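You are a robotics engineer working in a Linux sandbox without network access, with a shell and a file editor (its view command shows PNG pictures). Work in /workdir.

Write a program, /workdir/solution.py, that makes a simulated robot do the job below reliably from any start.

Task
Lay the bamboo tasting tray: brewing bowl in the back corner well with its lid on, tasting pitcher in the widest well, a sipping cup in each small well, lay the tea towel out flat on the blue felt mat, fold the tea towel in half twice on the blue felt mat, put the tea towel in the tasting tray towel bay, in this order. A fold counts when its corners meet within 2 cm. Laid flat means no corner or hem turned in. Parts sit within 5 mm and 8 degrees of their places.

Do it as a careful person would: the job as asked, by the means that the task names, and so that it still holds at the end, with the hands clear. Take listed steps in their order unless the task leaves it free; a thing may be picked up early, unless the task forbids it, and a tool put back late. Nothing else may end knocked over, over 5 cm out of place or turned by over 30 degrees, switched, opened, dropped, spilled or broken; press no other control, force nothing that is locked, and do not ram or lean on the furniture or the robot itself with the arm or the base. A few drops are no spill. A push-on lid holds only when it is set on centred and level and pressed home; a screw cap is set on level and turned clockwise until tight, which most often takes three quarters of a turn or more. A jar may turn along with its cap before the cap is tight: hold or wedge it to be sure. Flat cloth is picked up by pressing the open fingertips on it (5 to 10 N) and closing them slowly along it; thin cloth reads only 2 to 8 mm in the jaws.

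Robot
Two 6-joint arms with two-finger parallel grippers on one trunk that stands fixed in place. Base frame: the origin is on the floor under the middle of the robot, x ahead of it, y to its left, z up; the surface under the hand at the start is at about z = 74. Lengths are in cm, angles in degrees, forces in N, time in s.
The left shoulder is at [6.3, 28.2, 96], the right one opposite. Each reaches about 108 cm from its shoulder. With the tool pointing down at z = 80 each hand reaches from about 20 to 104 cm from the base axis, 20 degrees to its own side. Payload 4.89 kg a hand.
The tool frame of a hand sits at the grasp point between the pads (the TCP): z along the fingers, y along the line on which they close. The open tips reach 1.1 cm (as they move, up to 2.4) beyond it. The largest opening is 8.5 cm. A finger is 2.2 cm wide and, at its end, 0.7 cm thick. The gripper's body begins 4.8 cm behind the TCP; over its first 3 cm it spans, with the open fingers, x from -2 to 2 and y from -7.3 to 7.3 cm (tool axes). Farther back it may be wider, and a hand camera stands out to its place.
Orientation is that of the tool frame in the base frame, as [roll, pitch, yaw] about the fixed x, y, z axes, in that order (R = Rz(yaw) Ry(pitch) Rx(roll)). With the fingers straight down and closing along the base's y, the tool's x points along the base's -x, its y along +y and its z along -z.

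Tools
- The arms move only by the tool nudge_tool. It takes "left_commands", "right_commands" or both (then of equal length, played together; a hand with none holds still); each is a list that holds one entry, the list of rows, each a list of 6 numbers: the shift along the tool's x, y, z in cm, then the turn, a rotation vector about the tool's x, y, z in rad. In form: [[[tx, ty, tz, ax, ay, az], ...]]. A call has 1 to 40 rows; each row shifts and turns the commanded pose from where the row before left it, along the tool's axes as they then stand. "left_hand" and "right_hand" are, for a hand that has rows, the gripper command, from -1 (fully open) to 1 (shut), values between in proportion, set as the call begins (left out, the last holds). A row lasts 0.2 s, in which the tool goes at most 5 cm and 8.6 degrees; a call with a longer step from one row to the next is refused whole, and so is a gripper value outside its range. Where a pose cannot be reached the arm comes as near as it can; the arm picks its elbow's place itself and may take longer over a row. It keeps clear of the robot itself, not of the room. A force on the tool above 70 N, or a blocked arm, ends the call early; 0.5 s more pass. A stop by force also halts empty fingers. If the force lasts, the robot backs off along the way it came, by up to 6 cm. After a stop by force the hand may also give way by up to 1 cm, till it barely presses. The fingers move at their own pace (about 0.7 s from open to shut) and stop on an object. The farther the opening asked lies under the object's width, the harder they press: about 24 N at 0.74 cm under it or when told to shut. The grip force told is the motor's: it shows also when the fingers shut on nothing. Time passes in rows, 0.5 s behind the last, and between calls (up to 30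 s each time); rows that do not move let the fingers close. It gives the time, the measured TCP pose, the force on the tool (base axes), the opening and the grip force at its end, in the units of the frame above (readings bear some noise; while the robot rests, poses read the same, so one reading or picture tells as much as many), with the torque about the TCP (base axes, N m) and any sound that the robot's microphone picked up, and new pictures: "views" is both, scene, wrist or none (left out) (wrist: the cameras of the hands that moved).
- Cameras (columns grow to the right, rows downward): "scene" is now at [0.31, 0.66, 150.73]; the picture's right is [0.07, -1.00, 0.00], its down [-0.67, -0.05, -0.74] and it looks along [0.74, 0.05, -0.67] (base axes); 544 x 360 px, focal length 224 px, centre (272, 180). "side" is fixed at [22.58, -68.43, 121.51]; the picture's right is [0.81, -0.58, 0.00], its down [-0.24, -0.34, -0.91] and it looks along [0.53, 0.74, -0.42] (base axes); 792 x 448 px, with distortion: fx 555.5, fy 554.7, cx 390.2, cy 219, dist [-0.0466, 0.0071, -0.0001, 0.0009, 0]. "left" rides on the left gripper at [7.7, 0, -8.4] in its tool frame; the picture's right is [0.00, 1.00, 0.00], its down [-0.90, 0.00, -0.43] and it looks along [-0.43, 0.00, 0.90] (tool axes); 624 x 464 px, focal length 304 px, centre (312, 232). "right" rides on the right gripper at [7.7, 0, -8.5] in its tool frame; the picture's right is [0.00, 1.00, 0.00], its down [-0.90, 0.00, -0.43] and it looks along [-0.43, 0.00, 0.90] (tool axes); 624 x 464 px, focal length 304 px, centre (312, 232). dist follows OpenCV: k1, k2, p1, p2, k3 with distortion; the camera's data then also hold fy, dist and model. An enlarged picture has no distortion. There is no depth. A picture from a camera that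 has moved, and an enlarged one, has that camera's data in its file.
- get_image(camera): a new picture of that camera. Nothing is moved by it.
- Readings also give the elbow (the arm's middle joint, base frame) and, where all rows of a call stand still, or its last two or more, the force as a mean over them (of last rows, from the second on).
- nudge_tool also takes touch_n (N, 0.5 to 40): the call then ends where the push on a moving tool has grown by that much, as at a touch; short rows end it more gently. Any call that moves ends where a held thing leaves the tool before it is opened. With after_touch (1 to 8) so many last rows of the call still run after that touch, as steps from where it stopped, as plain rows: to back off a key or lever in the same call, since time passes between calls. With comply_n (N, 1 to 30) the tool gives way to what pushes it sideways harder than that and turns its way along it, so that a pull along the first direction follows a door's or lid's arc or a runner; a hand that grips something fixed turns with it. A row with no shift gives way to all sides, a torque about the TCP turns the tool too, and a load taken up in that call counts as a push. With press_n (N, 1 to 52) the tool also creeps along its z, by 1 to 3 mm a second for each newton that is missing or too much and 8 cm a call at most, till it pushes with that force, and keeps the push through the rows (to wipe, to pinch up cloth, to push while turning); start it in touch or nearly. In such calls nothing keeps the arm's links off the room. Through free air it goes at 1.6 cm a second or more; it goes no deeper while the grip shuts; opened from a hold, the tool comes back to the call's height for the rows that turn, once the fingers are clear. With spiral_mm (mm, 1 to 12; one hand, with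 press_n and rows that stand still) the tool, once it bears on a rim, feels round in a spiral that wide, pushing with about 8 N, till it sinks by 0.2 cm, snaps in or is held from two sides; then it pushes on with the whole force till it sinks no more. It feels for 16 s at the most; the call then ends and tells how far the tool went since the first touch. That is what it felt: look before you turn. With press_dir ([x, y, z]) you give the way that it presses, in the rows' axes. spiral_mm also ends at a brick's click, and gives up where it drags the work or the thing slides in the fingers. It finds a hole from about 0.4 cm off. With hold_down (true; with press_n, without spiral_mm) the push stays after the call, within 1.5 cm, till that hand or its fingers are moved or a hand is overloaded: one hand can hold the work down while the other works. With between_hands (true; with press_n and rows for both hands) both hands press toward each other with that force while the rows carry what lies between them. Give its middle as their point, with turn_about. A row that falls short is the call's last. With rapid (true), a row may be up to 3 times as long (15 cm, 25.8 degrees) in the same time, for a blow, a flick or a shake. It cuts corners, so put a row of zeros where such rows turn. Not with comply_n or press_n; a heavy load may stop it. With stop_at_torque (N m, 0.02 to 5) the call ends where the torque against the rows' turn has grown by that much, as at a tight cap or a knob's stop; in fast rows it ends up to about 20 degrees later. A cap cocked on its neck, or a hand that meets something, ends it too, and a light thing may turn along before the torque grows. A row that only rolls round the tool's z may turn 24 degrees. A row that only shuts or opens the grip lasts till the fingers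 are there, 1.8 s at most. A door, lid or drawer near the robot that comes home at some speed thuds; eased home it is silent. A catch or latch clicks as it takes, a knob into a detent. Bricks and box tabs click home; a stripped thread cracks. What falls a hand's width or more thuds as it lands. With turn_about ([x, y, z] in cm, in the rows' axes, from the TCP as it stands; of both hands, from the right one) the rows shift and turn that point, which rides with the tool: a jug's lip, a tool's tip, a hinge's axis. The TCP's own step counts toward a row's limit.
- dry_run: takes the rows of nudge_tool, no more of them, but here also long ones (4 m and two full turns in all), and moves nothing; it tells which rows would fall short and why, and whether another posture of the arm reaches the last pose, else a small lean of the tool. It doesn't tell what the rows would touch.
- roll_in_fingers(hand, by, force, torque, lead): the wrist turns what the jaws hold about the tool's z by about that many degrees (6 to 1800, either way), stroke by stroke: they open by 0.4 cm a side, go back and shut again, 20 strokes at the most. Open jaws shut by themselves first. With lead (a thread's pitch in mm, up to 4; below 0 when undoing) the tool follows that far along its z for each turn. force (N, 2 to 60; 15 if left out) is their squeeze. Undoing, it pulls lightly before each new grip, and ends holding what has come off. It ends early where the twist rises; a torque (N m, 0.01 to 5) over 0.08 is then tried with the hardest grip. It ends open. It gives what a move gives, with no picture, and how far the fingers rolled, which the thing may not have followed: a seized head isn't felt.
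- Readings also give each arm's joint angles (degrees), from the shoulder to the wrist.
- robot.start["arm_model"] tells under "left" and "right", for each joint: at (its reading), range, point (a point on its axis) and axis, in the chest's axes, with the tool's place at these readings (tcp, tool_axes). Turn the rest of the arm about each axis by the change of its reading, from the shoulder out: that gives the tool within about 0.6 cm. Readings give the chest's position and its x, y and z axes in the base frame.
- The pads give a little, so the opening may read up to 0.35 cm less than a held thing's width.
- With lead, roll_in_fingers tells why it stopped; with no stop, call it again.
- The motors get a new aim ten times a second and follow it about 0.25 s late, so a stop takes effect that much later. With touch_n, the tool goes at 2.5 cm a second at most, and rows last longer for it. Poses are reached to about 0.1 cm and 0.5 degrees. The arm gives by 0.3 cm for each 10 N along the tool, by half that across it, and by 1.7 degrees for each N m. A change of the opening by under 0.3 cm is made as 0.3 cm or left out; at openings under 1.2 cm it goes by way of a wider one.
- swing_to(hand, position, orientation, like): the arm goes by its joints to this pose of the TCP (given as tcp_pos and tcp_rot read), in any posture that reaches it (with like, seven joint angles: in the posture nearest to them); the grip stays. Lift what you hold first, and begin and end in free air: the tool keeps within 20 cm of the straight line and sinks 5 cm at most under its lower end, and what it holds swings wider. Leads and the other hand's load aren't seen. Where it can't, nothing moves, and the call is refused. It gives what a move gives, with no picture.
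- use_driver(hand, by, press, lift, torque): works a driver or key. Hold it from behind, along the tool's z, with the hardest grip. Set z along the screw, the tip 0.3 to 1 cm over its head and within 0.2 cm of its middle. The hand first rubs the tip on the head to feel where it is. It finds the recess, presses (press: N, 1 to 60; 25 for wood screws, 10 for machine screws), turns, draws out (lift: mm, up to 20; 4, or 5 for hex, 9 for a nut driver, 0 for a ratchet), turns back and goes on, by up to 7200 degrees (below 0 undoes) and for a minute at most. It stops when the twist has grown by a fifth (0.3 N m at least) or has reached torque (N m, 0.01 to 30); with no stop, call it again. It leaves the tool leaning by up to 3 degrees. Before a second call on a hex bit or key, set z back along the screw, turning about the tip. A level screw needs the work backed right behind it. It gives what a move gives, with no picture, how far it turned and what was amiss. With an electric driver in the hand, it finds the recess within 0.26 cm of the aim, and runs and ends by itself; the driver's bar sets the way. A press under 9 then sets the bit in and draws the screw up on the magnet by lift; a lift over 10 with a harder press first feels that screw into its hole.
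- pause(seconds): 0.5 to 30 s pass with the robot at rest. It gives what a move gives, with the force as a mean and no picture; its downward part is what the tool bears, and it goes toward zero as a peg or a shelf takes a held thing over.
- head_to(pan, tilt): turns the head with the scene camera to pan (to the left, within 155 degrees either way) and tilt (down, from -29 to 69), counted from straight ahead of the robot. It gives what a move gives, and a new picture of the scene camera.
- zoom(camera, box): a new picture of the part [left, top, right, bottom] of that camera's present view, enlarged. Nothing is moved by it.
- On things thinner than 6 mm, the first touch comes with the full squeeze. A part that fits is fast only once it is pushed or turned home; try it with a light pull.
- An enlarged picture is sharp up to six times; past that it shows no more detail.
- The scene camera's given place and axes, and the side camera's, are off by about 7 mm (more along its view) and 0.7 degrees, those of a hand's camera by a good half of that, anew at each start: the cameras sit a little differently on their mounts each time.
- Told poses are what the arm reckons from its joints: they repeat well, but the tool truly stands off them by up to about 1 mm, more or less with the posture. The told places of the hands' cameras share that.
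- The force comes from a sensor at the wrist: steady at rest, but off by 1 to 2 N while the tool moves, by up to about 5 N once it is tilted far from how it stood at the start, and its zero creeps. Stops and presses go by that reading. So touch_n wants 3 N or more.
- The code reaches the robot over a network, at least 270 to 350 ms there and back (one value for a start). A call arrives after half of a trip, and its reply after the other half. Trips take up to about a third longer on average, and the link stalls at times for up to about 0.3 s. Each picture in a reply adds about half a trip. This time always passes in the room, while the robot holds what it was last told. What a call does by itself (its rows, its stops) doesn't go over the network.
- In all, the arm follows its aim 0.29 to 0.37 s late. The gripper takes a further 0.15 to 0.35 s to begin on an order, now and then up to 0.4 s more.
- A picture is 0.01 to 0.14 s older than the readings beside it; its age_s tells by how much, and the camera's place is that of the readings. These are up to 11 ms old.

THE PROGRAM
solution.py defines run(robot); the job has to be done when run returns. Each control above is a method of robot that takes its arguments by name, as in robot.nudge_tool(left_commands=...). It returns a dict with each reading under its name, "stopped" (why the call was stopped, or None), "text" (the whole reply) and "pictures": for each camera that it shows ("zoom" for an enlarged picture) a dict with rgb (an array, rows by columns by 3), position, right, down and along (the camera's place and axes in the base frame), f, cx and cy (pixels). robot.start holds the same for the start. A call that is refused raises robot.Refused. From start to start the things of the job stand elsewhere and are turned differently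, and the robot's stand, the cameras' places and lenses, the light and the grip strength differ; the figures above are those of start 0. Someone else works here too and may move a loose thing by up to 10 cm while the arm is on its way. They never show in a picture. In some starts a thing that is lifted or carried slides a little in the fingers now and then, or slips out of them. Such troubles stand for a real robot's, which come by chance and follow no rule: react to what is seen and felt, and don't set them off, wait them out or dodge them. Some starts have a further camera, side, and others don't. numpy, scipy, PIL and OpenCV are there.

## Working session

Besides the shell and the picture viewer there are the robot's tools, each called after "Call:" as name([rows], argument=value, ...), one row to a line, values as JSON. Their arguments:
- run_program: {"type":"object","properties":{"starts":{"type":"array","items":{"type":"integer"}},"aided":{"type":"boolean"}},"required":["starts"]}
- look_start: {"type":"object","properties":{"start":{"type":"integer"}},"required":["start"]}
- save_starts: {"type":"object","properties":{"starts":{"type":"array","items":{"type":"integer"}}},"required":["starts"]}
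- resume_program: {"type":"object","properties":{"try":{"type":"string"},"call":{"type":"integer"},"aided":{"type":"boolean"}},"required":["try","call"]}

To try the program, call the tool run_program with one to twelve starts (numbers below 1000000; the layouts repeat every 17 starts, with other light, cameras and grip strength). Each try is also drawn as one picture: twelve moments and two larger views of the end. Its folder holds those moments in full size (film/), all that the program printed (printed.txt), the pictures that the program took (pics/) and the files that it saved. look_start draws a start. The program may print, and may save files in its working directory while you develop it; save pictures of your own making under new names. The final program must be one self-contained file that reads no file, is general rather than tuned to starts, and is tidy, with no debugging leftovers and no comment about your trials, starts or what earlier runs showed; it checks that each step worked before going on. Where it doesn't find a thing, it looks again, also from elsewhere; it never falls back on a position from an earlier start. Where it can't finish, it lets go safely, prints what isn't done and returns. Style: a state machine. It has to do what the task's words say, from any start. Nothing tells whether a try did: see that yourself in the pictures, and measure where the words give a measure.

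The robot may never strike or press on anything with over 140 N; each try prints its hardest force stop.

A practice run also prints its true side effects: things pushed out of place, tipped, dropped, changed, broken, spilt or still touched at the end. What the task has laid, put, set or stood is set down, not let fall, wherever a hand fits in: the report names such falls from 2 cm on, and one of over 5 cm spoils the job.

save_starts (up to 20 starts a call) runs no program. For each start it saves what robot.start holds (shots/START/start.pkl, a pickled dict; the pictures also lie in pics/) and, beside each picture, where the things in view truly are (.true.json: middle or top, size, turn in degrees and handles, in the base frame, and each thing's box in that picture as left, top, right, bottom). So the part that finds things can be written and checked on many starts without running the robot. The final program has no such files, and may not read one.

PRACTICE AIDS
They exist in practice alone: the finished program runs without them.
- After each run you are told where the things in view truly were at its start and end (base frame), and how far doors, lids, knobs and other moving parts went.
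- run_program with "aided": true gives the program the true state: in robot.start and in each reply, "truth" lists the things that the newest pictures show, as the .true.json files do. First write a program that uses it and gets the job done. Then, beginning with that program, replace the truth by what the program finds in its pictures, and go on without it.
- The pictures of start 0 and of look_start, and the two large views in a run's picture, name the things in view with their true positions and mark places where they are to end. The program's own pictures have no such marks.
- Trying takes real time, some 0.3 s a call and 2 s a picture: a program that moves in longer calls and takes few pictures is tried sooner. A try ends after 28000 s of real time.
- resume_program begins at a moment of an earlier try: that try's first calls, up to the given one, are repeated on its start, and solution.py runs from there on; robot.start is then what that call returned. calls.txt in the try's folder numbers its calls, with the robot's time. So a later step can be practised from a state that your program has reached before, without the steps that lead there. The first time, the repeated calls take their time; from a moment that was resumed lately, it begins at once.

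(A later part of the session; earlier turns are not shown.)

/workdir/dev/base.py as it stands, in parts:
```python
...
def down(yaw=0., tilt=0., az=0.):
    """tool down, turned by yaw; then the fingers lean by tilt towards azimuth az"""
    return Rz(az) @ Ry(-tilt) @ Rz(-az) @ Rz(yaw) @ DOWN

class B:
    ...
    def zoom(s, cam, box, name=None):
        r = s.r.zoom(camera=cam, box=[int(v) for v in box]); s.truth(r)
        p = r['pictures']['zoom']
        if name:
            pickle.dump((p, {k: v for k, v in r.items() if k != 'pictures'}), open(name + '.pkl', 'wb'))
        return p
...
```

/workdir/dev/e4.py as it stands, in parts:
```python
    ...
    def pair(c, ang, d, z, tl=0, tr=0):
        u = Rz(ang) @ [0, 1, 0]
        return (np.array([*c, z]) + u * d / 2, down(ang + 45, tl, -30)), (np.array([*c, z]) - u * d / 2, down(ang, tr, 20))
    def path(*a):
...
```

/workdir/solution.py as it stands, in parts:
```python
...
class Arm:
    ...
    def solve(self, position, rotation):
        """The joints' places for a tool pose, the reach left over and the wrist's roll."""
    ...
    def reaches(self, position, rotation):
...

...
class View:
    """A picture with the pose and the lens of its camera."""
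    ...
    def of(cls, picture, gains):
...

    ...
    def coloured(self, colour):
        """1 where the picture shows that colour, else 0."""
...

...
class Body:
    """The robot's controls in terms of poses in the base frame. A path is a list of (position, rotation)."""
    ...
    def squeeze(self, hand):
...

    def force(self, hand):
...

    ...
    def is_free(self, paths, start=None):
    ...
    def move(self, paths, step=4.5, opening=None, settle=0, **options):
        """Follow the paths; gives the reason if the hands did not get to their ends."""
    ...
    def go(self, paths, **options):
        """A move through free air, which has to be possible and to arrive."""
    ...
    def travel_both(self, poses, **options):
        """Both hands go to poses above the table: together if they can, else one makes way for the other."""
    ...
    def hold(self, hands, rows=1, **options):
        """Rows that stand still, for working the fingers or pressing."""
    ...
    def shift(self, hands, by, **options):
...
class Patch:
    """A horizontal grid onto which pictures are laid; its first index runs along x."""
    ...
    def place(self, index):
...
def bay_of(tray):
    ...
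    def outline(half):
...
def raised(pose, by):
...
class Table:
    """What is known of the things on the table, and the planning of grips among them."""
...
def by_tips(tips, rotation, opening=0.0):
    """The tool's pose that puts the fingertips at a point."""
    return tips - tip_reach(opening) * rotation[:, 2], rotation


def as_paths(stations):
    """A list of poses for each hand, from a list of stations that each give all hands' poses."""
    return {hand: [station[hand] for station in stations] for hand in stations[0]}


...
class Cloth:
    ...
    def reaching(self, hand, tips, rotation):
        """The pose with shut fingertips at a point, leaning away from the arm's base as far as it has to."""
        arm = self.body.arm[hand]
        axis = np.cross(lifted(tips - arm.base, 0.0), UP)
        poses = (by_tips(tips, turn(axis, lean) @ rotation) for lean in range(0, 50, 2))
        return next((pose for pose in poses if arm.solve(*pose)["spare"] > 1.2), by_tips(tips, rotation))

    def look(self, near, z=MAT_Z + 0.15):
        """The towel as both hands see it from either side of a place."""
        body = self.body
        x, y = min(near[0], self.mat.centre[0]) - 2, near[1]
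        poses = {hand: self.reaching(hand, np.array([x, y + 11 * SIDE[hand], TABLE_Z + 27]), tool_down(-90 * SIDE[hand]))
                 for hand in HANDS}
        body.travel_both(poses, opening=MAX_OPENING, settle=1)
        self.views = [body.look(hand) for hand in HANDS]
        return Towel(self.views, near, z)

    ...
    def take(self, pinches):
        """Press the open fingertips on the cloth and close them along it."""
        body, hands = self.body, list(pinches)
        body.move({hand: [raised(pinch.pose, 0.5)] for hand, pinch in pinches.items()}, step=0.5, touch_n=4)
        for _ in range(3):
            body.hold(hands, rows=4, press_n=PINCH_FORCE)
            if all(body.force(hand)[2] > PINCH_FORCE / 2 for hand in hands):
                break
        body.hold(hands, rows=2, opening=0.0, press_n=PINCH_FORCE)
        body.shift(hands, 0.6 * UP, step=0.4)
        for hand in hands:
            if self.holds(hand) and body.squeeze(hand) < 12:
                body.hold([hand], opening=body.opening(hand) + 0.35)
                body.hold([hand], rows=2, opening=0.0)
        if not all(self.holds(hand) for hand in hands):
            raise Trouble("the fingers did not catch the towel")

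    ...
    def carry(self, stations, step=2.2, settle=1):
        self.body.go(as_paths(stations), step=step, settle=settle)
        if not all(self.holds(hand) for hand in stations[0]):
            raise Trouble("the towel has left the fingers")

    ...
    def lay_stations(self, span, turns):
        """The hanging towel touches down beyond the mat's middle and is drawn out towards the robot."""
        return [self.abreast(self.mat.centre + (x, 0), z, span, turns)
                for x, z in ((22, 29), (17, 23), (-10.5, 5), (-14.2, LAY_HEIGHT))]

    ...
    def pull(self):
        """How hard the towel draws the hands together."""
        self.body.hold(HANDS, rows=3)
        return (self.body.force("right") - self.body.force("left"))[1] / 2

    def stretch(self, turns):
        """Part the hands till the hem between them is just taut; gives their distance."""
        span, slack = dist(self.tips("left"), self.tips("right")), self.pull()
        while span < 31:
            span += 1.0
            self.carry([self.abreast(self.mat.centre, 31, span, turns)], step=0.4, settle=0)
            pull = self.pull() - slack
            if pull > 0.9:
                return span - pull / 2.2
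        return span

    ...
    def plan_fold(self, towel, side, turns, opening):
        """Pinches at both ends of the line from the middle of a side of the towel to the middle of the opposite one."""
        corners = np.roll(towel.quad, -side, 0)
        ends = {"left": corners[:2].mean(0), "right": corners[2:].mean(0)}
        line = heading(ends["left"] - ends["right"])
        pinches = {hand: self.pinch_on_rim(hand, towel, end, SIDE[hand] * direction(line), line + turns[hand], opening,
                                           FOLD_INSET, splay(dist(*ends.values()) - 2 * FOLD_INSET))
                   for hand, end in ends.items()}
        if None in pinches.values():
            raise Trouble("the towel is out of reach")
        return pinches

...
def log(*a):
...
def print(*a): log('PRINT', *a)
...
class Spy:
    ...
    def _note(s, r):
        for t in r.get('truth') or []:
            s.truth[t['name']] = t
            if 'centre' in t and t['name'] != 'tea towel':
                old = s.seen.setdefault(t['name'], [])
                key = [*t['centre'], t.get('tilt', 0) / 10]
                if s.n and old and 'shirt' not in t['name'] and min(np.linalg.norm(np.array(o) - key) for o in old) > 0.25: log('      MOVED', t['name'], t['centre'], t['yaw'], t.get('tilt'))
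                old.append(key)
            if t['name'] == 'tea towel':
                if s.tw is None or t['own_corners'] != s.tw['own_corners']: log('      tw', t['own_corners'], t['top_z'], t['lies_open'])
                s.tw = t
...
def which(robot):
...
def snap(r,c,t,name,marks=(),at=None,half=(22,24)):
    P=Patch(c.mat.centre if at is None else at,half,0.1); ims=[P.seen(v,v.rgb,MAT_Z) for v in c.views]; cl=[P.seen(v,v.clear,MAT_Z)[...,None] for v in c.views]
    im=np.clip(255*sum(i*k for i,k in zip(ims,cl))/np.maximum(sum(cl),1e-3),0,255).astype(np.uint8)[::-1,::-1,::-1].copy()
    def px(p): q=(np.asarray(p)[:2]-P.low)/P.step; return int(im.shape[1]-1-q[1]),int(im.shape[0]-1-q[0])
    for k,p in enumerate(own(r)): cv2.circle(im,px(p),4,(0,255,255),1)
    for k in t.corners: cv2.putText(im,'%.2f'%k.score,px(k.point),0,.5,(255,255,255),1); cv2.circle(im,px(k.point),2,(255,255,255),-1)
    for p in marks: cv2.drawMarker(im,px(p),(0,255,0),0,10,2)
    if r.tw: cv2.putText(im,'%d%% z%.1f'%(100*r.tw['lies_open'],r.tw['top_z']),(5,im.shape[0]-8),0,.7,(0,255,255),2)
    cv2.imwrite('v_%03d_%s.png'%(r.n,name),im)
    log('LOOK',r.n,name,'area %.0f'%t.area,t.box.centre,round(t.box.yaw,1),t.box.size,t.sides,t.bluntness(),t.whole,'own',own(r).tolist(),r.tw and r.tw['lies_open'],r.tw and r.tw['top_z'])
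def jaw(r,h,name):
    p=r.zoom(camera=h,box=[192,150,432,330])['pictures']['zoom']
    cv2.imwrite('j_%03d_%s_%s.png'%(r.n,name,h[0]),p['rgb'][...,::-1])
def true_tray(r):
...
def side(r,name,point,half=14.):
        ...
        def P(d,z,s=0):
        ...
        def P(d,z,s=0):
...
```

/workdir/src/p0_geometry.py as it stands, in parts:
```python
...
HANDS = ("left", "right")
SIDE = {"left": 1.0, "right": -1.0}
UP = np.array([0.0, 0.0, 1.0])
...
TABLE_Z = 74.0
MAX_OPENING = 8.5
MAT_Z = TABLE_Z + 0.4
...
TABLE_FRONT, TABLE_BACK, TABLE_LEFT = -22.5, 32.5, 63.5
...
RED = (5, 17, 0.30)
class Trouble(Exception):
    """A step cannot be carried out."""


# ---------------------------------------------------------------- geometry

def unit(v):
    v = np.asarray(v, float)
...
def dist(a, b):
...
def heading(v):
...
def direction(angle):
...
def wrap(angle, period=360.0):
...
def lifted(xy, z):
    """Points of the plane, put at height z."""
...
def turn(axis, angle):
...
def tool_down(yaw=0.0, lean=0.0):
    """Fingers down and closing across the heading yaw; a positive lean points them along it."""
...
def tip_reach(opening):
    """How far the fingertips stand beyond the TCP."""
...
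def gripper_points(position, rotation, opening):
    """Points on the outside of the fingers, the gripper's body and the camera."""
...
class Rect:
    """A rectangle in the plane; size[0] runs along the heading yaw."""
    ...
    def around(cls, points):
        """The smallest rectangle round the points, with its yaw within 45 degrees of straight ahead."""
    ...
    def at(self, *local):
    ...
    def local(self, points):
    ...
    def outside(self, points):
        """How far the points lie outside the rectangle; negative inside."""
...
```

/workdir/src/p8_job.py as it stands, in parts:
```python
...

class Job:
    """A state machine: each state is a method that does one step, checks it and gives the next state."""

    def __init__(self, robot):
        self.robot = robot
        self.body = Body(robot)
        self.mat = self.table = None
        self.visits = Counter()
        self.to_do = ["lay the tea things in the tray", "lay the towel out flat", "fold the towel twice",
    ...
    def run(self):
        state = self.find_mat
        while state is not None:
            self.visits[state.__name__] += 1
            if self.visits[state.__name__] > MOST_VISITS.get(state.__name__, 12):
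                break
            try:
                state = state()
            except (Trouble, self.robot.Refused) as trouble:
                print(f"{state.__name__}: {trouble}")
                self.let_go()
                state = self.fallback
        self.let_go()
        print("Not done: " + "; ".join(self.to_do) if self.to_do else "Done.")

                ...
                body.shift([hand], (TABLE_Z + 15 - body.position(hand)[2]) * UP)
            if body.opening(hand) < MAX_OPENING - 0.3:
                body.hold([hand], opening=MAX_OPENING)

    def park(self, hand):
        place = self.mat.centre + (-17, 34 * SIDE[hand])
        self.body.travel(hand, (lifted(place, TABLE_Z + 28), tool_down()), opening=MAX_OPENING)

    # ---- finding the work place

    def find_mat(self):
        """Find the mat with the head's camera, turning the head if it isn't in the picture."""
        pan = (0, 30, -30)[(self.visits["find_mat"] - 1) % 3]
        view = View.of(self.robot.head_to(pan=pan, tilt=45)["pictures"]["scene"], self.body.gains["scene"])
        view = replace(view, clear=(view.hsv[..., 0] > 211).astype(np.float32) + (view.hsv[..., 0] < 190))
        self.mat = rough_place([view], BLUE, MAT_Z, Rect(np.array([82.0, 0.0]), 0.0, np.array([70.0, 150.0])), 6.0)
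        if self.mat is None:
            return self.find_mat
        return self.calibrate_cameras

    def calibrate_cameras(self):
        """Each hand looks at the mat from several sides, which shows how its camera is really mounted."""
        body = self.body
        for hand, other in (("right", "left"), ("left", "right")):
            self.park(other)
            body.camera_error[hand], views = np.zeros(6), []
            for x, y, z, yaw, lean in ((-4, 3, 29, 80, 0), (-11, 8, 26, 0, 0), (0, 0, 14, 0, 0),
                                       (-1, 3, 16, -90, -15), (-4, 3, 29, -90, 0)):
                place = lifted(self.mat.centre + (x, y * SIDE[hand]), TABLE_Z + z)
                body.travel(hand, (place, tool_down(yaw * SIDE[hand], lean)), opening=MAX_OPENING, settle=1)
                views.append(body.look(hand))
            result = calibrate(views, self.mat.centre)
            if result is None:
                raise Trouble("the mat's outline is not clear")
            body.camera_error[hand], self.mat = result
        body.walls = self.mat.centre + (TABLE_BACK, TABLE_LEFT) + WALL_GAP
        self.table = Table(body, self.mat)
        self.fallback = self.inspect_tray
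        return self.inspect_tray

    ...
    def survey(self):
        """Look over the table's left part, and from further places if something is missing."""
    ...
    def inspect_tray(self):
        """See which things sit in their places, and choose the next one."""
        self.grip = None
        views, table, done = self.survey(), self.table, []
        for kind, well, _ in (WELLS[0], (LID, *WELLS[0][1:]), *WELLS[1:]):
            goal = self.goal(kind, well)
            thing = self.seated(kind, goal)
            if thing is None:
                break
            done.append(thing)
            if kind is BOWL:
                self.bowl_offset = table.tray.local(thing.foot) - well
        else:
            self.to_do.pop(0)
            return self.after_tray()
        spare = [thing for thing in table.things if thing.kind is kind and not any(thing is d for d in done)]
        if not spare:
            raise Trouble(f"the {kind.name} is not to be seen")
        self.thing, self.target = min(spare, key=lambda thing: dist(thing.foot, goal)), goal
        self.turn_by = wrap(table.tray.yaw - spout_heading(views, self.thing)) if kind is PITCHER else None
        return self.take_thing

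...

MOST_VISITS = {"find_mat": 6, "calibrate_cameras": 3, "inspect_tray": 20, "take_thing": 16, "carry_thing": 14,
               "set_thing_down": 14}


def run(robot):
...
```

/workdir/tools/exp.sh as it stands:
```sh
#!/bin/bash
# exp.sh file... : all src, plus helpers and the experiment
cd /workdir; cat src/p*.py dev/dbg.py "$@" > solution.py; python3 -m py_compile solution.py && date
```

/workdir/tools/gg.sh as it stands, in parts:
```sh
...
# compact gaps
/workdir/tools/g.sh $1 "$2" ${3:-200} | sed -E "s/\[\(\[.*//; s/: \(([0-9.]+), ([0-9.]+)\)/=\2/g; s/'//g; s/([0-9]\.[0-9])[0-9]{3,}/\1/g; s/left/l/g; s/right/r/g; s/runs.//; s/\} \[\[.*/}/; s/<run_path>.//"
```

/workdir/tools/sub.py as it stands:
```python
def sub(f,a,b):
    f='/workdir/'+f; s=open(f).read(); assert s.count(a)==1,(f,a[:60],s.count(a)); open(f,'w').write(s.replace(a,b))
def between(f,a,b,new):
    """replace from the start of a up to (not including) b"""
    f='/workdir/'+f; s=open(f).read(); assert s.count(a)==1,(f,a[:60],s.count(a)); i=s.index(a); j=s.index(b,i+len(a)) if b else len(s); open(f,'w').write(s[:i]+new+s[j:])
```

```bash
cd /workdir && cp -r src dev/src_before_port
cat > src/p5_towel.py <<'EOF'

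# ---------------------------------------------------------------- seeing the towel

TOWEL_SIZE = np.array([27.4, 29.6])
CLOTH_Z = MAT_Z + 0.15


@dataclass
class Corner:
    """A tip of the towel's outline, the two ways along the outline, and how likely it is a free corner."""
    point: np.ndarray
    onward: np.ndarray
    back: np.ndarray
    bluntness: float
    score: float
    index: int


def outward(onward):
    """The normal that points out of an anticlockwise outline."""
    return np.array([onward[1], -onward[0]])


def red_blot(patch, views, z, near):
    """The towel-coloured stretch of the patch that lies nearest to a place, and where each view is clear."""
    clear = np.array([patch.seen(view, view.clear, z) > 0.99 for view in views])
    red = np.array([patch.seen(view, view.coloured(RED), z) > 0.5 for view in views])
    mask = ndimage.binary_closing((red | ~clear).all(0) & clear.any(0), iterations=2)
    labels, count = ndimage.label(ndimage.binary_opening(ndimage.binary_fill_holes(mask), iterations=2))
    blots = [blot for blot in (labels == k + 1 for k in range(count)) if blot.sum() * patch.step ** 2 > 80]
    if not blots:
        raise Lost("the towel is not to be seen")
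    return min(blots, key=lambda blot: dist(patch.points[blot].mean(0), near)), clear


class Towel:
    """The towel's anticlockwise outline, from pictures taken from above."""
    STEP = 0.25

    def __init__(self, views, near, z=CLOTH_Z):
        self.patch = patch = Patch(near, 36.0, 0.12)
        self.mask, clear = red_blot(patch, views, z, near)
        self.area = self.mask.sum() * patch.step ** 2
        self.centre = patch.points[self.mask].mean(0)
        unseen = ~ndimage.binary_erosion(clear.any(0))
        self.whole = (ndimage.binary_dilation(self.mask, iterations=4) & unseen).sum() < 30
        inner = ndimage.binary_erosion(self.mask, iterations=3)
        self.shades = [np.where(seen & inner, np.log(patch.seen(view, view.rgb, z).mean(-1) + 0.02), np.nan)
                       for view, seen in zip(views, clear)]
        contours, _ = cv2.findContours(self.mask.T.astype(np.uint8), cv2.RETR_EXTERNAL, cv2.CHAIN_APPROX_NONE)
        loop = ndimage.gaussian_filter1d(patch.place(max(contours, key=len)[:, 0]), 1.5, axis=0, mode="wrap")
        if cv2.contourArea(loop.astype(np.float32), oriented=True) < 0:
            loop = loop[::-1]
        way = np.r_[0, np.cumsum(np.linalg.norm(np.roll(loop, -1, 0) - loop, axis=1))]
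        self.outline = np.column_stack([np.interp(np.arange(0, way[-1], self.STEP), way[:-1], part, period=way[-1])
                                        for part in loop.T])
        self.box = Rect.around(self.outline)

    def rim(self, point, normal):
        """The point, moved along the normal onto the outline close to it; None if there is none."""
        offsets = self.outline - point
        beyond = offsets @ normal
        close = (np.abs(offsets @ outward(normal)) < 1.1) & (np.abs(beyond) < 3.5)
        return point + np.percentile(beyond[close], 80) * normal if close.any() else None

    @cached_property
    def corners(self):
        """The outline's tips."""
        points = self.outline @ (1, 1j)
        bend = np.angle((np.roll(points, -8) - points) / (points - np.roll(points, 8)), deg=True)
        tips = np.nonzero((bend > 30) & (bend == ndimage.maximum_filter1d(bend, 17, mode="wrap")))[0]
        return [self.corner(tip) for tip in tips]

    def corner(self, index):
        """Judge a tip: a free corner is square, sharp, straight and evenly lit."""
        points = np.roll(self.outline @ (1, 1j), -index)
        arms, middles, wobble = [], [], 0.0
        for arm in (points[3:20], points[-3:-20:-1]):
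            along = np.polyfit(np.arange(len(arm)), arm, 1)[0]
            arms.append(along / abs(along))
            middles.append(arm.mean())
            wobble += ((arm - arm.mean()) / arms[-1]).imag.std()
        angle = np.angle(arms[1] / arms[0], deg=True) % 360
        meet = middles[0] + arms[0] * ((middles[1] - middles[0]) / arms[1]).imag / (arms[0] / arms[1]).imag
        blunt = abs(meet - points[0])
        point, onward, back = (np.array([v.real, v.imag]) for v in (meet if blunt < 0.6 else points[0], *arms))
        close = np.linalg.norm(self.patch.points - point, axis=-1) < 5
        shades = [shade[close & np.isfinite(shade)] for shade in self.shades]
        uneven = max([np.ptp(np.percentile(shade, (2, 98))) for shade in shades if len(shade) > 20], default=1.0)
        score = np.exp(-((angle - 90) / 25) ** 2 - (wobble / 0.3) ** 2 - (blunt / 1.2) ** 2 - (uneven / 0.5) ** 2)
        return Corner(point, onward, back, blunt, score, index)

    def hems(self):
        """Pairs of tips in anticlockwise order, each with the likelihood that they are the ends of one hem."""
        pairs = []
        for first, second in permutations(self.corners, 2):
            span = dist(first.point, second.point)
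            way = (second.index - first.index) % len(self.outline) * self.STEP
            if 11 < span < TOWEL_SIZE[1] + 1.5 and way < len(self.outline) * self.STEP / 2:
                shape = (max(TOWEL_SIZE[0] - span, 0) / 9) ** 2 + ((way - span) / 6) ** 2
                pairs.append(((first.score + 0.08) * (second.score + 0.08) * np.exp(-shape), first, second))
        return sorted(pairs, key=lambda pair: -pair[0])

    @cached_property
    def quad(self):
        """The outline's points that lie farthest into the corners of its box, anticlockwise from the far right."""
        return np.array([self.outline[np.argmax(self.box.local(self.outline) @ signs)]
                         for signs in ((1, -1), (1, 1), (-1, 1), (-1, -1))])

    def is_flat(self):
        """Whether it shows its whole area and four sharp corners."""
        ends = [min(self.corners, key=lambda corner: dist(corner.point, point)) for point in self.quad]
        return self.area > 0.95 * TOWEL_SIZE.prod() and max(corner.bluntness for corner in ends) < 1.2

    def is_folded(self, size):
        """Whether it fills a rectangle of that size: layers that are out of line make it larger and ragged."""
        excess = self.box.size - size
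        return excess.max() < 1.3 and excess.min() > -3.5 and self.area > 0.87 * self.box.size.prod()

    def near_corners(self):
        """The two corners of the end that points to the robot."""
        end = self.outline[self.outline[:, 0] < self.outline[:, 0].min() + 6]
        return {hand: end[np.argmax(SIDE[hand] * end[:, 1] - end[:, 0])] for hand in HANDS}

    def flank(self, hand, x):
        """Where the line of the towel's left or right side crosses that x."""
        start = max(self.outline[:, 0].min() + 2, x + 3)
        slices = [self.outline[np.argsort(np.abs(self.outline[:, 0] - at))[:6]] for at in start + np.arange(7)]
        points = np.array([part[np.argmax(SIDE[hand] * part[:, 1])] for part in slices])
        return np.polyval(np.polyfit(*points.T, 1), x)

    def extent(self, y):
        """The least and the greatest x of the outline at that y."""
        xs = self.outline[np.abs(self.outline[:, 1] - y) < max(1.1, np.abs(self.outline[:, 1] - y).min() + 0.1), 0]
        return xs.min(), xs.max()

    def has_moved(self, view, point):
        """Whether a newer picture shows the outline near a point elsewhere."""
        patch = self.patch
        band = ndimage.binary_dilation(self.mask, iterations=20) & ~ndimage.binary_erosion(self.mask, iterations=4)
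        where = ~band & (np.linalg.norm(patch.points - point, axis=-1) < 7) & (patch.seen(view, view.clear, CLOTH_Z) > 0.99)
        red = patch.seen(view, view.coloured(RED), CLOTH_Z) > 0.5
        return any(part.sum() > 300 and (red != self.mask)[part].mean() > 0.3
                   for part in (where & self.mask, where & ~self.mask))

EOF
cat > src/p6_cloth.py <<'EOF'

# ---------------------------------------------------------------- handling the towel

PINCH_FORCE = 7.0
HEM_OPENING, HEM_INSET, HEM_MARGIN = 3.6, 0.8, 1.6
HANG_HEIGHT, LAY_HEIGHT = 31.0, 1.4
# Turning the towel over leaves its creases standing up, so a hem is rather taken the other way round.
FLIP_WORTH = 0.25


def by_tips(tips, rotation, opening=0.0):
    """The tool's pose that puts the fingertips at a point."""
    return tips - tip_reach(opening) * rotation[:, 2], rotation


def as_paths(stations):
    """A list of poses for each hand, from a list of stations that each give all hands' poses."""
    return {hand: [station[hand] for station in stations] for hand in stations[0]}


def all_raised(poses, by):
    return {hand: raised(pose, by) for hand, pose in poses.items()}


@dataclass
class Pinch:
    """Where a hand takes the cloth: the middle between the open fingertips, and the tool's pose."""
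    point: np.ndarray
    pose: tuple
    opening: float


class Cloth:
    """Looking at the towel, pinching it, carrying it and spreading it."""

    def __init__(self, body, mat):
        self.body, self.mat = body, mat

    def tips(self, hand):
        position, rotation = self.body.pose(hand)
        return position + tip_reach(self.body.opening(hand)) * rotation[:, 2]

    def reaching(self, hand, tips, rotation):
        """The pose with shut fingertips at a point, leaning away from the arm's base as far as it has to."""
        arm = self.body.arm[hand]
        axis = np.cross(lifted(tips - arm.base, 0.0), UP)
        poses = (by_tips(tips, turn(axis, lean) @ rotation) for lean in range(0, 50, 2))
        return next((pose for pose in poses if arm.solve(*pose)["spare"] > 1.2), by_tips(tips, rotation))

    def abreast(self, middle, z, span, turns, line=90.0, lean=0.0, splays=None):
        """Both hands at a height over the mat, on a line of that heading from the right hand to the left one.

        They close across the line, lean about it, and splay apart along it to leave room for the wrists.
        """
        along, splays = direction(line), splays or dict.fromkeys(HANDS, 2 * max(14.5 - span, 0.0))
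        return {hand: self.reaching(hand, lifted(middle + SIDE[hand] * span / 2 * along, MAT_Z + z),
                                    turn(lifted(along, 0.0), lean) @ tool_down(line + turns[hand], splays[hand]))
                for hand in HANDS}

    def look(self, near, z=CLOTH_Z):
        """The towel as both hands see it from either side of a place."""
        x, y = min(near[0], self.mat.centre[0]) - 2, near[1]
        self.body.travel_both({hand: self.reaching(hand, np.array([x, y + 11 * SIDE[hand], TABLE_Z + 27]),
                                                   tool_down(-90 * SIDE[hand])) for hand in HANDS},
                              opening=MAX_OPENING, settle=1)
        return Towel([self.body.look(hand) for hand in HANDS], near, z)

    # ---- pinching

    def pinch(self, hand, point, yaw, opening):
        """Open fingertips on the cloth, closing across the heading yaw, as upright as may be; None if out of reach."""
        arm, z = self.body.arm[hand], MAT_Z if self.mat.outside(point) < 1 else TABLE_Z
        for lean in sorted(range(-36, 37, 2), key=abs):
            rotation = tool_down(yaw, lean)
            pose = by_tips(lifted(point, z + 1.1 * abs(rotation[2, 0])), rotation, opening)
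            if all(arm.reaches(*raised(pose, by)) for by in (-0.5, 5.0)) and arm.solve(*pose)["spare"] > 0.7:
                return Pinch(point, pose, opening)
        return None

    def pinch_on_rim(self, hand, towel, point, normal, yaw, opening, inset):
        rim = towel.rim(point, normal)
        return None if rim is None else self.pinch(hand, rim - inset * normal, yaw, opening)

    def take(self, towel, pinches):
        """See that the cloth still lies there, press the open fingertips on it and close them along it."""
        body, hands = self.body, list(pinches)
        if None in pinches.values():
            raise Trouble("the towel is out of reach")
        body.travel_both({hand: raised(pinch.pose, 5.0) for hand, pinch in pinches.items()},
                         opening=pinches[hands[0]].opening)
        if any(towel.has_moved(body.look(hand), pinch.point) for hand, pinch in pinches.items()):
            raise Trouble("the towel is no longer where it was")
        body.move({hand: [raised(pinch.pose, 0.5)] for hand, pinch in pinches.items()}, step=0.5, touch_n=4)
        for _ in range(3):
            body.hold(hands, rows=4, press_n=PINCH_FORCE)
            if all(body.force(hand)[2] > PINCH_FORCE / 2 for hand in hands):
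                break
        body.hold(hands, rows=2, opening=0.0, press_n=PINCH_FORCE)
        body.shift(hands, 0.6 * UP, step=0.4)
        for hand in hands:
            if self.holds(hand) and body.squeeze(hand) < 12:
                body.hold([hand], opening=body.opening(hand) + 0.35)
                body.hold([hand], rows=2, opening=0.0)
        if not all(self.holds(hand) for hand in hands):
            raise Trouble("the fingers did not catch the towel")

    def holds(self, hand):
        return 0.05 < self.body.opening(hand) < 2.5 and self.body.squeeze(hand) > 1.5

    def carry(self, stations, step=2.2, settle=1):
        self.body.go(as_paths(stations), step=step, settle=settle)
        if not all(self.holds(hand) for hand in stations[0]):
            raise Trouble("the towel has left the fingers")

    def release(self, hands, opening):
        """Open the fingers and draw them off the cloth: backward where they lie flat, else along themselves."""
        body, paths = self.body, {}
        body.hold(hands, rows=2, opening=opening)
        for hand in hands:
            position, rotation = body.pose(hand)
            back = -rotation[:, 2]
            ways = [(3, 0), (3, 5)]
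            if back[2] < 0.7:
                back, ways = np.array([-1.0, 0.0, 0.0]), [(3.8, 0.4), (5, 3), (5, 9)]
            paths[hand] = [(position + far * back + high * UP, rotation) for far, high in ways]
        body.move(paths, step=1.2)

    def put_down(self):
        """Lay a hanging towel on the mat, however it is held, and let go of it."""
        body = self.body
        holding = [hand for hand in HANDS if self.holds(hand)]
        height = max([self.tips(hand)[2] - MAT_Z for hand in holding], default=0.0)
        if height > 5:
            between = (self.tips("left") - self.tips("right"))[:2]
            line = heading(between)
            turns = {hand: 180 * (body.rotation(hand)[:2, 0] @ between > 0) for hand in HANDS}
            paths = as_paths([self.abreast(self.mat.centre + (x, 0), z, np.linalg.norm(between), turns, line)
                              for x, z in ((height / 4, height), (-height / 4, 2.0))])
            if len(holding) == 1 and np.linalg.norm(between) > 32 or not body.is_free(paths):
                paths = {hand: [by_tips(lifted(self.mat.centre + (x, 0), MAT_Z + z), body.rotation(hand))
                                for x, z in ((0, height), (-height / 4, 3.0))] for hand in holding[:1]}
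            body.move(paths, step=2.2)
        if holding:
            self.release(HANDS if height < 5 else holding, 4.0)

    # ---- spreading

    def lift_stations(self, pinches, turns):
        left, right = (pinches[hand].point for hand in HANDS)
        middle, span, line = (left + right) / 2, dist(left, right) - 0.5, heading(left - right)
        return [self.abreast(middle + share * (self.mat.centre - middle), 6 + (HANG_HEIGHT - 6) * share, span, turns,
                             line + share * wrap(90 - line)) for share in np.linspace(0, 1, 5)]

    def lay_stations(self, span, turns):
        """The hanging towel touches down beyond the mat's middle and is drawn out towards the robot."""
        return [self.abreast(self.mat.centre + (x, 0), z, span, turns)
                for x, z in ((22, 29), (17, 23), (-10.5, 5), (-14.2, LAY_HEIGHT))]

    def plan_spread(self, towel):
        """The best hem to lift the towel by, as each hand's pinch and its turn against the hem; None if none does."""
        most, best = 0.0, None
        for merit, first, second in towel.hems():
            ends = [(first.point + HEM_MARGIN * first.onward, outward(first.onward), heading(first.onward)),
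                    (second.point + HEM_MARGIN * second.back, -outward(second.back), heading(second.back))]
            for flipped, halves in product((False, True), product((0, 180), repeat=2)):
                worth = merit * (FLIP_WORTH if flipped else 1.0) * 0.97 ** (sum(halves) / 180)
                if worth <= most:
                    continue
                pinches = {hand: self.pinch_on_rim(hand, towel, point, normal, yaw + half, HEM_OPENING, HEM_INSET)
                           for hand, (point, normal, yaw), half in zip(HANDS, ends[::-1] if flipped else ends, halves)}
                if None in pinches.values():
                    continue
                turns = {"left": 180 + halves[0], "right": halves[1]}
                poses = {hand: pinch.pose for hand, pinch in pinches.items()}
                stations = [poses, *self.lift_stations(pinches, turns), *self.lay_stations(26.0, turns)]
                if self.body.is_free(as_paths(stations), start=all_raised(poses, 5)):
                    most, best = worth, (pinches, turns)
        return best

    def pull(self):
        """How hard the towel draws the hands together."""
        self.body.hold(HANDS, rows=3)
        return (self.body.force("right") - self.body.force("left"))[1] / 2

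    def stretch(self, turns):
        """Part the hands till the hem between them is just taut; gives their distance."""
        span, slack = dist(self.tips("left"), self.tips("right")), self.pull()
        while span < 31:
            span += 1.0
            self.carry([self.abreast(self.mat.centre, HANG_HEIGHT, span, turns)], step=0.4, settle=0)
            pull = self.pull() - slack
            if pull > 0.9:
                return span - pull / 2.2
        return span

    def spread(self, towel, pinches, turns):
        """Lift the towel by two corners, let it hang and draw it out over the mat."""
        self.take(towel, pinches)
        self.carry(self.lift_stations(pinches, turns), step=2.5)
        self.carry(self.lay_stations(self.stretch(turns), turns))
        self.release(HANDS, 5.5)

EOF
cat > src/p7_fold.py <<'EOF'

# ---------------------------------------------------------------- folding and stowing the towel

# A pinch from above catches only the top layer. So a folded towel is slid till its open end stands out
# over the table's edge, where the fingers take all layers from the side.
OVERHANG, LEAST_OVERHANG = 3.3, 2.3
CLAMP_OPENING, CLAMP_LEAN, CLAMP_MARGIN = 6.0, -75.0, 2.3
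CLAMP_TURNS = {"left": 180, "right": 0}
CLAMP_SPLAYS = {"left": 12, "right": 12}
# Over the bay the left hand stands more upright, to keep clear of the tea things.
BAY_SPLAYS = {"left": 4, "right": 20}


def halved(size, axis):
    return size / np.where(np.arange(2) == axis, 2, 1)


class Folding(Cloth):
    """The two folds, and the way of the folded towel into the bay."""

    @property
    def edge(self):
        return self.mat.centre[0] + TABLE_FRONT

    def fold_flat(self, towel, length):
        """Lift the flat towel by its middle line till both halves hang, and draw it down to the left."""
        turns, (far_right, far_left, near_left, near_right) = dict.fromkeys(HANDS, 180), towel.quad
        half = length / 2 - 0.1
        ends = {"left": far_left + half * unit(near_left - far_left),
                "right": far_right + half * unit(near_right - far_right)}
        line = heading(ends["left"] - ends["right"])
        self.take(towel, {hand: self.pinch_on_rim(hand, towel, end, SIDE[hand] * direction(line), line + 180, 4.0, 1.6)
                          for hand, end in ends.items()})
        left, right = (self.tips(hand)[:2] for hand in HANDS)
        middle, span, line = (left + right) / 2, dist(left, right) - 0.2, heading(left - right)
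        goal = self.mat.centre + (-2.5, 5.5)
        above = goal - (0, half + 3)
        self.carry([self.abreast(middle, 1.7, span, turns, line)]
                   + [self.abreast(middle + share * (above - middle), half + 0.5, span, turns,
                                   line + share * wrap(180 - line)) for share in np.linspace(0, 1, 5)])
        self.carry([self.abreast(goal - (0, short), z, span, turns, 180, lean)
                    for short, z, lean in ((half - 1, half - 3, 0), (3.5, 3.5, 15), (0, 1.3, 15))], step=1.2)
        self.release(HANDS, 2.6)

    # ---- at the table's edge

    def overhangs(self, towel):
        """How far the towel stands out over the table's edge where each hand is to take it."""
        return {hand: self.edge - towel.extent(towel.flank(hand, self.edge - 1) - SIDE[hand] * CLAMP_MARGIN)[0]
                for hand in HANDS}

    def slide_strip(self, towel):
        """Take the once folded towel by its spine and slide it out over the edge."""
        _, far, near, _ = towel.quad
        along = unit(far - near)
        self.take(towel, {hand: self.pinch_on_rim(hand, towel, point, -outward(along), heading(along), 3.0, 0.6)
                          for hand, point in (("left", near + 1.9 * along), ("right", far - 1.9 * along))})
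        by = np.array([np.mean(list(self.overhangs(towel).values())) - OVERHANG - 0.3, 0.0, 0.0])
        start = {hand: raised(self.body.pose(hand), 0.4) for hand in HANDS}
        self.carry([start, {hand: (position + by, rotation) for hand, (position, rotation) in start.items()}], step=1.0)
        self.release(HANDS, 2.6)

    def facing(self, points, z, lean):
        """Both hands with their fingertips over these points, closing forward and back."""
        left, right = (points[hand] for hand in HANDS)
        return self.abreast((left + right) / 2, z, dist(left, right), CLAMP_TURNS, heading(left - right), lean,
                            CLAMP_SPLAYS)

    def push_square(self, towel, length):
        """Push the twice folded towel out over the edge from behind; the fingers lean over it and keep it down."""
        ys = {hand: towel.centre[1] + 4.2 * SIDE[hand] for hand in HANDS}
        starts = {hand: towel.extent(y)[1] + 0.8 for hand, y in ys.items()}
        ends = {hand: max(starts[hand] - 1.1 - (towel.extent(y)[0] - self.edge + OVERHANG),
                          self.edge + length - OVERHANG - 1.3) for hand, y in ys.items()}

        def behind(xs, back, z):
            poses = self.facing({hand: np.array([xs[hand] + back, ys[hand]]) for hand in HANDS}, 0.0, -15.0)
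            return {hand: raised(pose, MAT_Z + z - gripper_points(*pose, 0.0)[:, 2].min())
                    for hand, pose in poses.items()}

        self.body.travel_both(behind(starts, 1.6, 5.0), opening=0.0)
        self.body.go(as_paths([behind(starts, 1.6, 1.0)]), step=2.0)
        self.body.move(as_paths([behind(starts, 1.6, 0.08)]), step=0.4, touch_n=3)
        self.body.go(as_paths([behind(starts, 0.0, 0.1), behind(ends, 0.0, 0.1)]), step=0.6)
        self.body.go(as_paths([behind(ends, 2.0, 0.5), behind(ends, 2.0, 7.0)]), step=1.5)

    def clamp(self, towel, least_thickness):
        """Bring the lower fingers up under the overhanging end and shut; gives where its corners lie from the tips."""
        body = self.body
        flanks = {hand: towel.flank(hand, self.edge - 1) for hand in HANDS}

        def lower_tips(x, z, lean=CLAMP_LEAN):
            points = {hand: np.array([self.edge + x, flanks[hand] - SIDE[hand] * CLAMP_MARGIN]) for hand in HANDS}
            poses = {}
            for hand, (position, rotation) in self.facing(points, TABLE_Z - MAT_Z + z, lean).items():
                upward = rotation[:, 1] * np.sign(rotation[2, 1])
                middle = position + tip_reach(0.0) * rotation[:, 2] + CLAMP_OPENING / 2 * upward
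                poses[hand] = by_tips(middle, rotation, CLAMP_OPENING)
            return poses

        body.travel_both(lower_tips(-4.6, 10.0, CLAMP_LEAN / 2), opening=CLAMP_OPENING)
        body.go(as_paths([lower_tips(-4.8, 0.0), lower_tips(-3.6, -3.5)]), step=3.0)
        body.move(as_paths([lower_tips(-0.55, -3.5), lower_tips(-0.55, 0.9)]), step=1.0, touch_n=8)
        body.hold(HANDS, rows=2, opening=0.0)
        if min(body.opening(hand) for hand in HANDS) < least_thickness:
            self.release(HANDS, CLAMP_OPENING)
            raise Trouble("the fingers did not catch all layers")
        return {hand: np.array([0.7 - overhang, flanks[hand] - self.tips(hand)[1]])
                for hand, overhang in self.overhangs(towel).items()}

    def held_at(self, x, z, lean):
        """Both hands at that distance from the table's edge, each straight ahead of where it is."""
        return self.facing({hand: np.array([self.edge + x, self.tips(hand)[1]]) for hand in HANDS}, z, lean)

    def fold_strip(self, towel, length):
        """Hang the strip by one end, lay the other end down, go over it and bring the held end back onto it."""
        corners = self.clamp(towel, 0.15)
        free = length + np.mean([corner[0] for corner in corners.values()])
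        half, span = free - length / 2, dist(self.tips("left")[:2], self.tips("right")[:2])
        self.carry([self.held_at(*station) for station in ((2, 5, -70), (5, 15, -35), (8, free + 2.5, 0),
                                                           (6, free + 1.5, 0))], step=2.0)
        self.carry([self.held_at(*station) for station in ((9.5, free - 3, 0), (free + 1.5, 11, 8), (free + 4.5, 10, 8),
                                                           (free - 1, half - 0.5, -5))], step=1.5)
        laid = Towel([self.body.look(hand) for hand in HANDS], np.array([self.edge + 16, towel.centre[1]]))
        left, right = (point - corners[hand] - (0.4, 0) for hand, point in laid.near_corners().items())
        middle, line = (left + right) / 2, heading(left - right)
        self.carry([self.abreast(middle + short * direction(line - 90), z, span, CLAMP_TURNS, line, lean, CLAMP_SPLAYS)
                    for short, z, lean in ((0.45 * half, 0.72 * half, -25), (1.6, 4.2, -48), (0.1, 1.9, -62))],
                   step=1.2)
        self.release(HANDS, 1.5)

    def stow(self, towel, length, bay):
        """Hang the folded towel by its open end over the bay's far side and draw it down into it."""
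        corners = self.clamp(towel, 0.3)
        free = length + np.mean([corner[0] for corner in corners.values()])
        span, end = dist(self.tips("left")[:2], self.tips("right")[:2]), length / 2 - free + 0.5

        def over_bay(x, z, lean):
            return self.abreast(bay.at(x, 0), z, span, CLAMP_TURNS, bay.yaw + 90, lean, BAY_SPLAYS)

        self.carry([self.held_at(2, 5, -70), self.held_at(6, free + 5, -15), over_bay(7, free + 5, -10),
                    over_bay(7, free + 2, -10)], step=2.0)
        self.carry([over_bay(6, free + 0.4, -15), over_bay(3, free - 2.5, -25), over_bay(end + 1.8, 4.5, -45),
                    over_bay(end, 2.5, -52)], step=1.2)
        self.release(HANDS, 1.5)

EOF
python3 - <<'EOF'
import sys; sys.path.insert(0,'/workdir/tools')
from sub import *
sub('src/p0_geometry.py','''    """A step cannot be carried out."""
''','''    """A step cannot be carried out."""


class Lost(Trouble):
    """The towel is not where it was looked for."""
''')
between('src/p8_job.py','class Job:','    def park(self','''STEPS = ("lay the tea things in the tray", "lay the towel out flat on the mat", "fold the towel in half",
         "fold it in half again", "put it in the bay")
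TRAY_LAID, SPREAD, FOLDED_ONCE, FOLDED_TWICE, STOWED = range(1, 6)
MOST_VISITS = {"find_mat": 6, "calibrate_cameras": 3, "inspect_tray": 20, "take_thing": 16, "carry_thing": 14,
               "set_thing_down": 14, "inspect_towel": 60}


class Job:
    """A state machine: each state is a method that does one step, checks it and gives the next state."""

    def __init__(self, robot):
        self.robot = robot
        self.body = Body(robot)
        self.mat = self.table = self.cloth = None
        self.visits = Counter()
        self.progress = 0
        self.fallback = self.find_mat
        self.bowl_offset = np.zeros(2)
        self.thing = self.grip = self.turn_by = self.target = None
        self.towel = self.towel_place = self.flat_size = self.square_length = None

    def run(self):
        state = self.find_mat
        while state is not None:
            self.visits[state.__name__] += 1
            if self.visits[state.__name__] > MOST_VISITS.get(state.__name__, 12):
                break
            try:
                state = state()
            except (Trouble, self.robot.Refused) as trouble:
                print(f"{state.__name__}: {trouble}")
                self.let_go()
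                state = self.find_towel if isinstance(trouble, Lost) else self.fallback
        self.let_go()
        print("Done." if self.progress == STOWED else "Not done: " + "; ".join(STEPS[self.progress:]))

    def let_go(self):
        """Set down whatever the hands hold, open them and lift them clear."""
        body = self.body
        if self.progress >= TRAY_LAID:
            self.cloth.put_down()
        for hand in HANDS:
            if body.squeeze(hand) > 2 and body.opening(hand) > 1.2:
                body.shift([hand], (TABLE_Z + 2 - body.position(hand)[2]) * UP, step=0.3, touch_n=4)
                body.hold([hand], opening=min(body.opening(hand) + 1.8, MAX_OPENING))
            if body.position(hand)[2] < TABLE_Z + 14:
                body.shift([hand], (TABLE_Z + 15 - body.position(hand)[2]) * UP)
            if body.opening(hand) < MAX_OPENING - 0.3:
                body.hold([hand], opening=MAX_OPENING)

''')
between('src/p8_job.py','''        pan = (0, 30, -30)''','''        view = replace(view, clear=(view.hsv''','''        view = self.look_around(self.visits["find_mat"])
''')
sub('src/p8_job.py','''    # ---- finding the work place
''','''    def look_around(self, attempt):
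        """A picture from the head, which turns elsewhere with each attempt."""
        picture = self.robot.head_to(pan=(-30, 0, 30)[attempt % 3], tilt=45)["pictures"]["scene"]
        return View.of(picture, self.body.gains["scene"])

    # ---- finding the work place
''')
sub('src/p8_job.py','''        self.table = Table(body, self.mat)
''','''        self.table, self.cloth = Table(body, self.mat), Folding(body, self.mat)
''')
sub('src/p8_job.py','''            self.to_do.pop(0)
            return self.after_tray()
''','''            self.progress, self.fallback = TRAY_LAID, self.inspect_towel
            return self.find_towel
''')
between('src/p8_job.py','''

MOST_VISITS = {"find_mat": 6, "calibrate_cameras": 3, "inspect_tray": 20, "take_thing": 16, "carry_thing": 14,
               "set_thing_down": 14}''',None,'''
    # ---- the towel

    def find_towel(self):
        """With the hands out of the way, the head's camera shows roughly where the towel lies."""
        for hand in HANDS:
            self.park(hand)
        patch = Patch(self.mat.centre, (32.0, 60.0), 0.4)
        blot, _ = red_blot(patch, [self.look_around(self.visits["find_towel"])], CLOTH_Z, self.mat.centre)
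        self.towel_place = patch.points[blot].mean(0)
        return self.inspect_towel

    def inspect_towel(self):
        """Look at the towel, and choose the next step by its shape and its place."""
        cloth = self.cloth
        towel = self.towel = cloth.look(self.towel_place)
        looked_at, self.towel_place = self.towel_place, towel.centre
        if not towel.whole and dist(looked_at, towel.centre) > 3:
            return self.inspect_towel
        on_mat = self.mat.outside(towel.outline).max() < 1.0
        if towel.is_flat() and on_mat:
            self.progress, self.flat_size = SPREAD, np.sort(TOWEL_SIZE)[np.argsort(towel.box.size)]
            return self.fold_once
        if self.progress >= SPREAD:
            strip = halved(self.flat_size, 0)[::-1]
            square = halved(strip, 0)
            if towel.is_folded(strip) and (on_mat or self.progress >= FOLDED_ONCE):
                self.progress = FOLDED_ONCE
                return self.fold_again if self.can_clamp() else self.slide_strip
            if towel.is_folded(square) and self.progress >= (FOLDED_ONCE if on_mat else FOLDED_TWICE):
                self.progress = FOLDED_TWICE
                if bay_of(self.table.tray).outside(towel.outline).max() < 0.3:
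                    self.progress = STOWED
                    return None
                if on_mat:
                    self.square_length = towel.box.size[0]
                return self.stow_square if self.can_clamp() else self.push_square
        self.progress = TRAY_LAID
        return self.spread_towel

    def can_clamp(self):
        return min(self.cloth.overhangs(self.towel).values()) > LEAST_OVERHANG

    def spread_towel(self):
        plan = self.cloth.plan_spread(self.towel)
        if plan is None:
            raise Trouble("no way to take the towel")
        self.cloth.spread(self.towel, *plan)
        self.towel_place = self.mat.centre
        return self.inspect_towel

    def fold_once(self):
        self.towel_place = self.mat.centre
        self.cloth.fold_flat(self.towel, self.flat_size[0])
        return self.inspect_towel

    def slide_strip(self):
        self.towel_place = np.array([self.cloth.edge + 4, self.towel.centre[1]])
        self.cloth.slide_strip(self.towel)
        return self.inspect_towel

    def fold_again(self):
        self.cloth.fold_strip(self.towel, self.flat_size[1] + 0.3)
        self.towel_place = np.array([self.cloth.edge + 14, self.towel.centre[1]])
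        return self.inspect_towel

    def push_square(self):
        self.towel_place = np.array([self.cloth.edge + 2, self.towel.centre[1]])
        self.cloth.push_square(self.towel, self.square_length)
        return self.inspect_towel

    def stow_square(self):
        bay = bay_of(self.table.tray)
        self.cloth.stow(self.towel, self.square_length - 0.3, bay)
        self.towel_place = bay.centre
        return self.inspect_towel


def run(robot):
    Job(robot).run()
''')
EOF
cat > dev/h.py <<'EOF'

# ---- harness
import traceback
R_={}
def own(): r=R_['r']; return np.array(r.tw['own_corners']) if r.tw else np.zeros((4,3))
def gaps():
    O=own(); return {f'{a}{b}':round(dist(O[a],O[b]),1) for a,b in combinations(range(4),2) if dist(O[a],O[b])<9}
_ti=Towel.__init__
def _ti2(s,views,near,z=CLOTH_Z): s.views=views; _ti(s,views,near,z)
Towel.__init__=_ti2
def snap(t,name,marks=()):
    r=R_['r']; P=Patch(t.centre,(20,22),0.1); ims=[P.seen(v,v.rgb,MAT_Z) for v in t.views]; cl=[P.seen(v,v.clear,MAT_Z)[...,None] for v in t.views]
    im=np.clip(255*sum(i*k for i,k in zip(ims,cl))/np.maximum(sum(cl),1e-3),0,255).astype(np.uint8)[::-1,::-1,::-1].copy()
    def px(p): q=(np.asarray(p)[:2]-P.low)/P.step; return int(im.shape[1]-1-q[1]),int(im.shape[0]-1-q[0])
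    for p in own(): cv2.circle(im,px(p),4,(0,255,255),1)
    for p in t.outline[::3]: im[min(max(px(p)[1],0),im.shape[0]-1),min(max(px(p)[0],0),im.shape[1]-1)]=255
    if r.tw: cv2.putText(im,'%d%% z%.1f g%.1f'%(100*r.tw['lies_open'],r.tw['top_z'],max(gaps().values(),default=0)),(5,im.shape[0]-8),0,.7,(0,255,255),2)
    cv2.imwrite('v_%03d_%s.png'%(r.n,name),im)
    pickle.dump(dict(views=[(np.clip(v.rgb*128,0,255).astype(np.uint8),v.position,v.axes,v.focal,v.centre,np.packbits(v.clear>.5)) for v in t.views],near=t.patch.points.mean((0,1)),tw=r.tw),open('d_%03d_%s.pkl'%(r.n,name),'wb'))
    log('LOOK',r.n,name,'area %.0f'%t.area,t.box.centre,round(t.box.yaw,1),t.box.size,'fill %.2f'%(t.area/t.box.size.prod()),t.whole,'max',max(gaps().values(),default=0),r.tw and r.tw['lies_open'],r.tw and r.tw['top_z'],gaps(),own().tolist())
def jaw(h,name):
    r=R_['r']; p=r.zoom(camera=h,box=[192,150,432,330])['pictures']['zoom']; cv2.imwrite('j_%03d_%s_%s.png'%(r.n,name,h[0]),p['rgb'][...,::-1])
def wrapm(cls,name,after):
    f=getattr(cls,name)
    def g(s,*a,**k):
        out=f(s,*a,**k); after(s,out,*a); return out
    g.__name__=name; setattr(cls,name,g)
def _clamped(s,out,t,*a):
    log('CLAMP',[s.body.opening(h) for h in HANDS],{h:round(float(v),2) for h,v in s.overhangs(t).items()},'before',own().tolist()); jaw('right','clamp'); log('HELD',own().tolist(),s.tips('right'))
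wrapm(Folding,'clamp',_clamped)
wrapm(Cloth,'take',lambda s,o,t,P: log('TOOK',[(s.body.opening(h),s.body.squeeze(h)) for h in P]))
def _insp(s,out):
    snap(s.towel,getattr(out,'__name__','end'))
wrapm(Job,'inspect_towel',_insp)
SKIP_TRAY=False
class Dev(Job):
    def inspect_tray(self):
        if not SKIP_TRAY: return super().inspect_tray()
        self.survey(); self.progress,self.fallback=TRAY_LAID,self.inspect_towel; return self.find_towel
def run(robot):
    r=R_['r']=Spy(robot); R_['v']=which(robot)
    try: j=R_['j']=Dev(r); variant(R_['v'],j); j.run(); log('END',j.progress,dict(j.visits),r.last.get('time_s'))
    except Exception: log('CRASH',traceback.format_exc()[-900:])
def variant(v,j): pass
EOF
cat > dev/x.py <<'EOF'
SKIP_TRAY=True
MOST_VISITS.update(spread_towel=2,fold_once=2,fold_again=2,push_square=3,stow_square=2,slide_strip=3,inspect_towel=14)
EOF
tools/exp.sh dev/h.py dev/x.py; python3 -m pyflakes solution.py 2>/dev/null | head
```

```text
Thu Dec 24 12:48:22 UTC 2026
```

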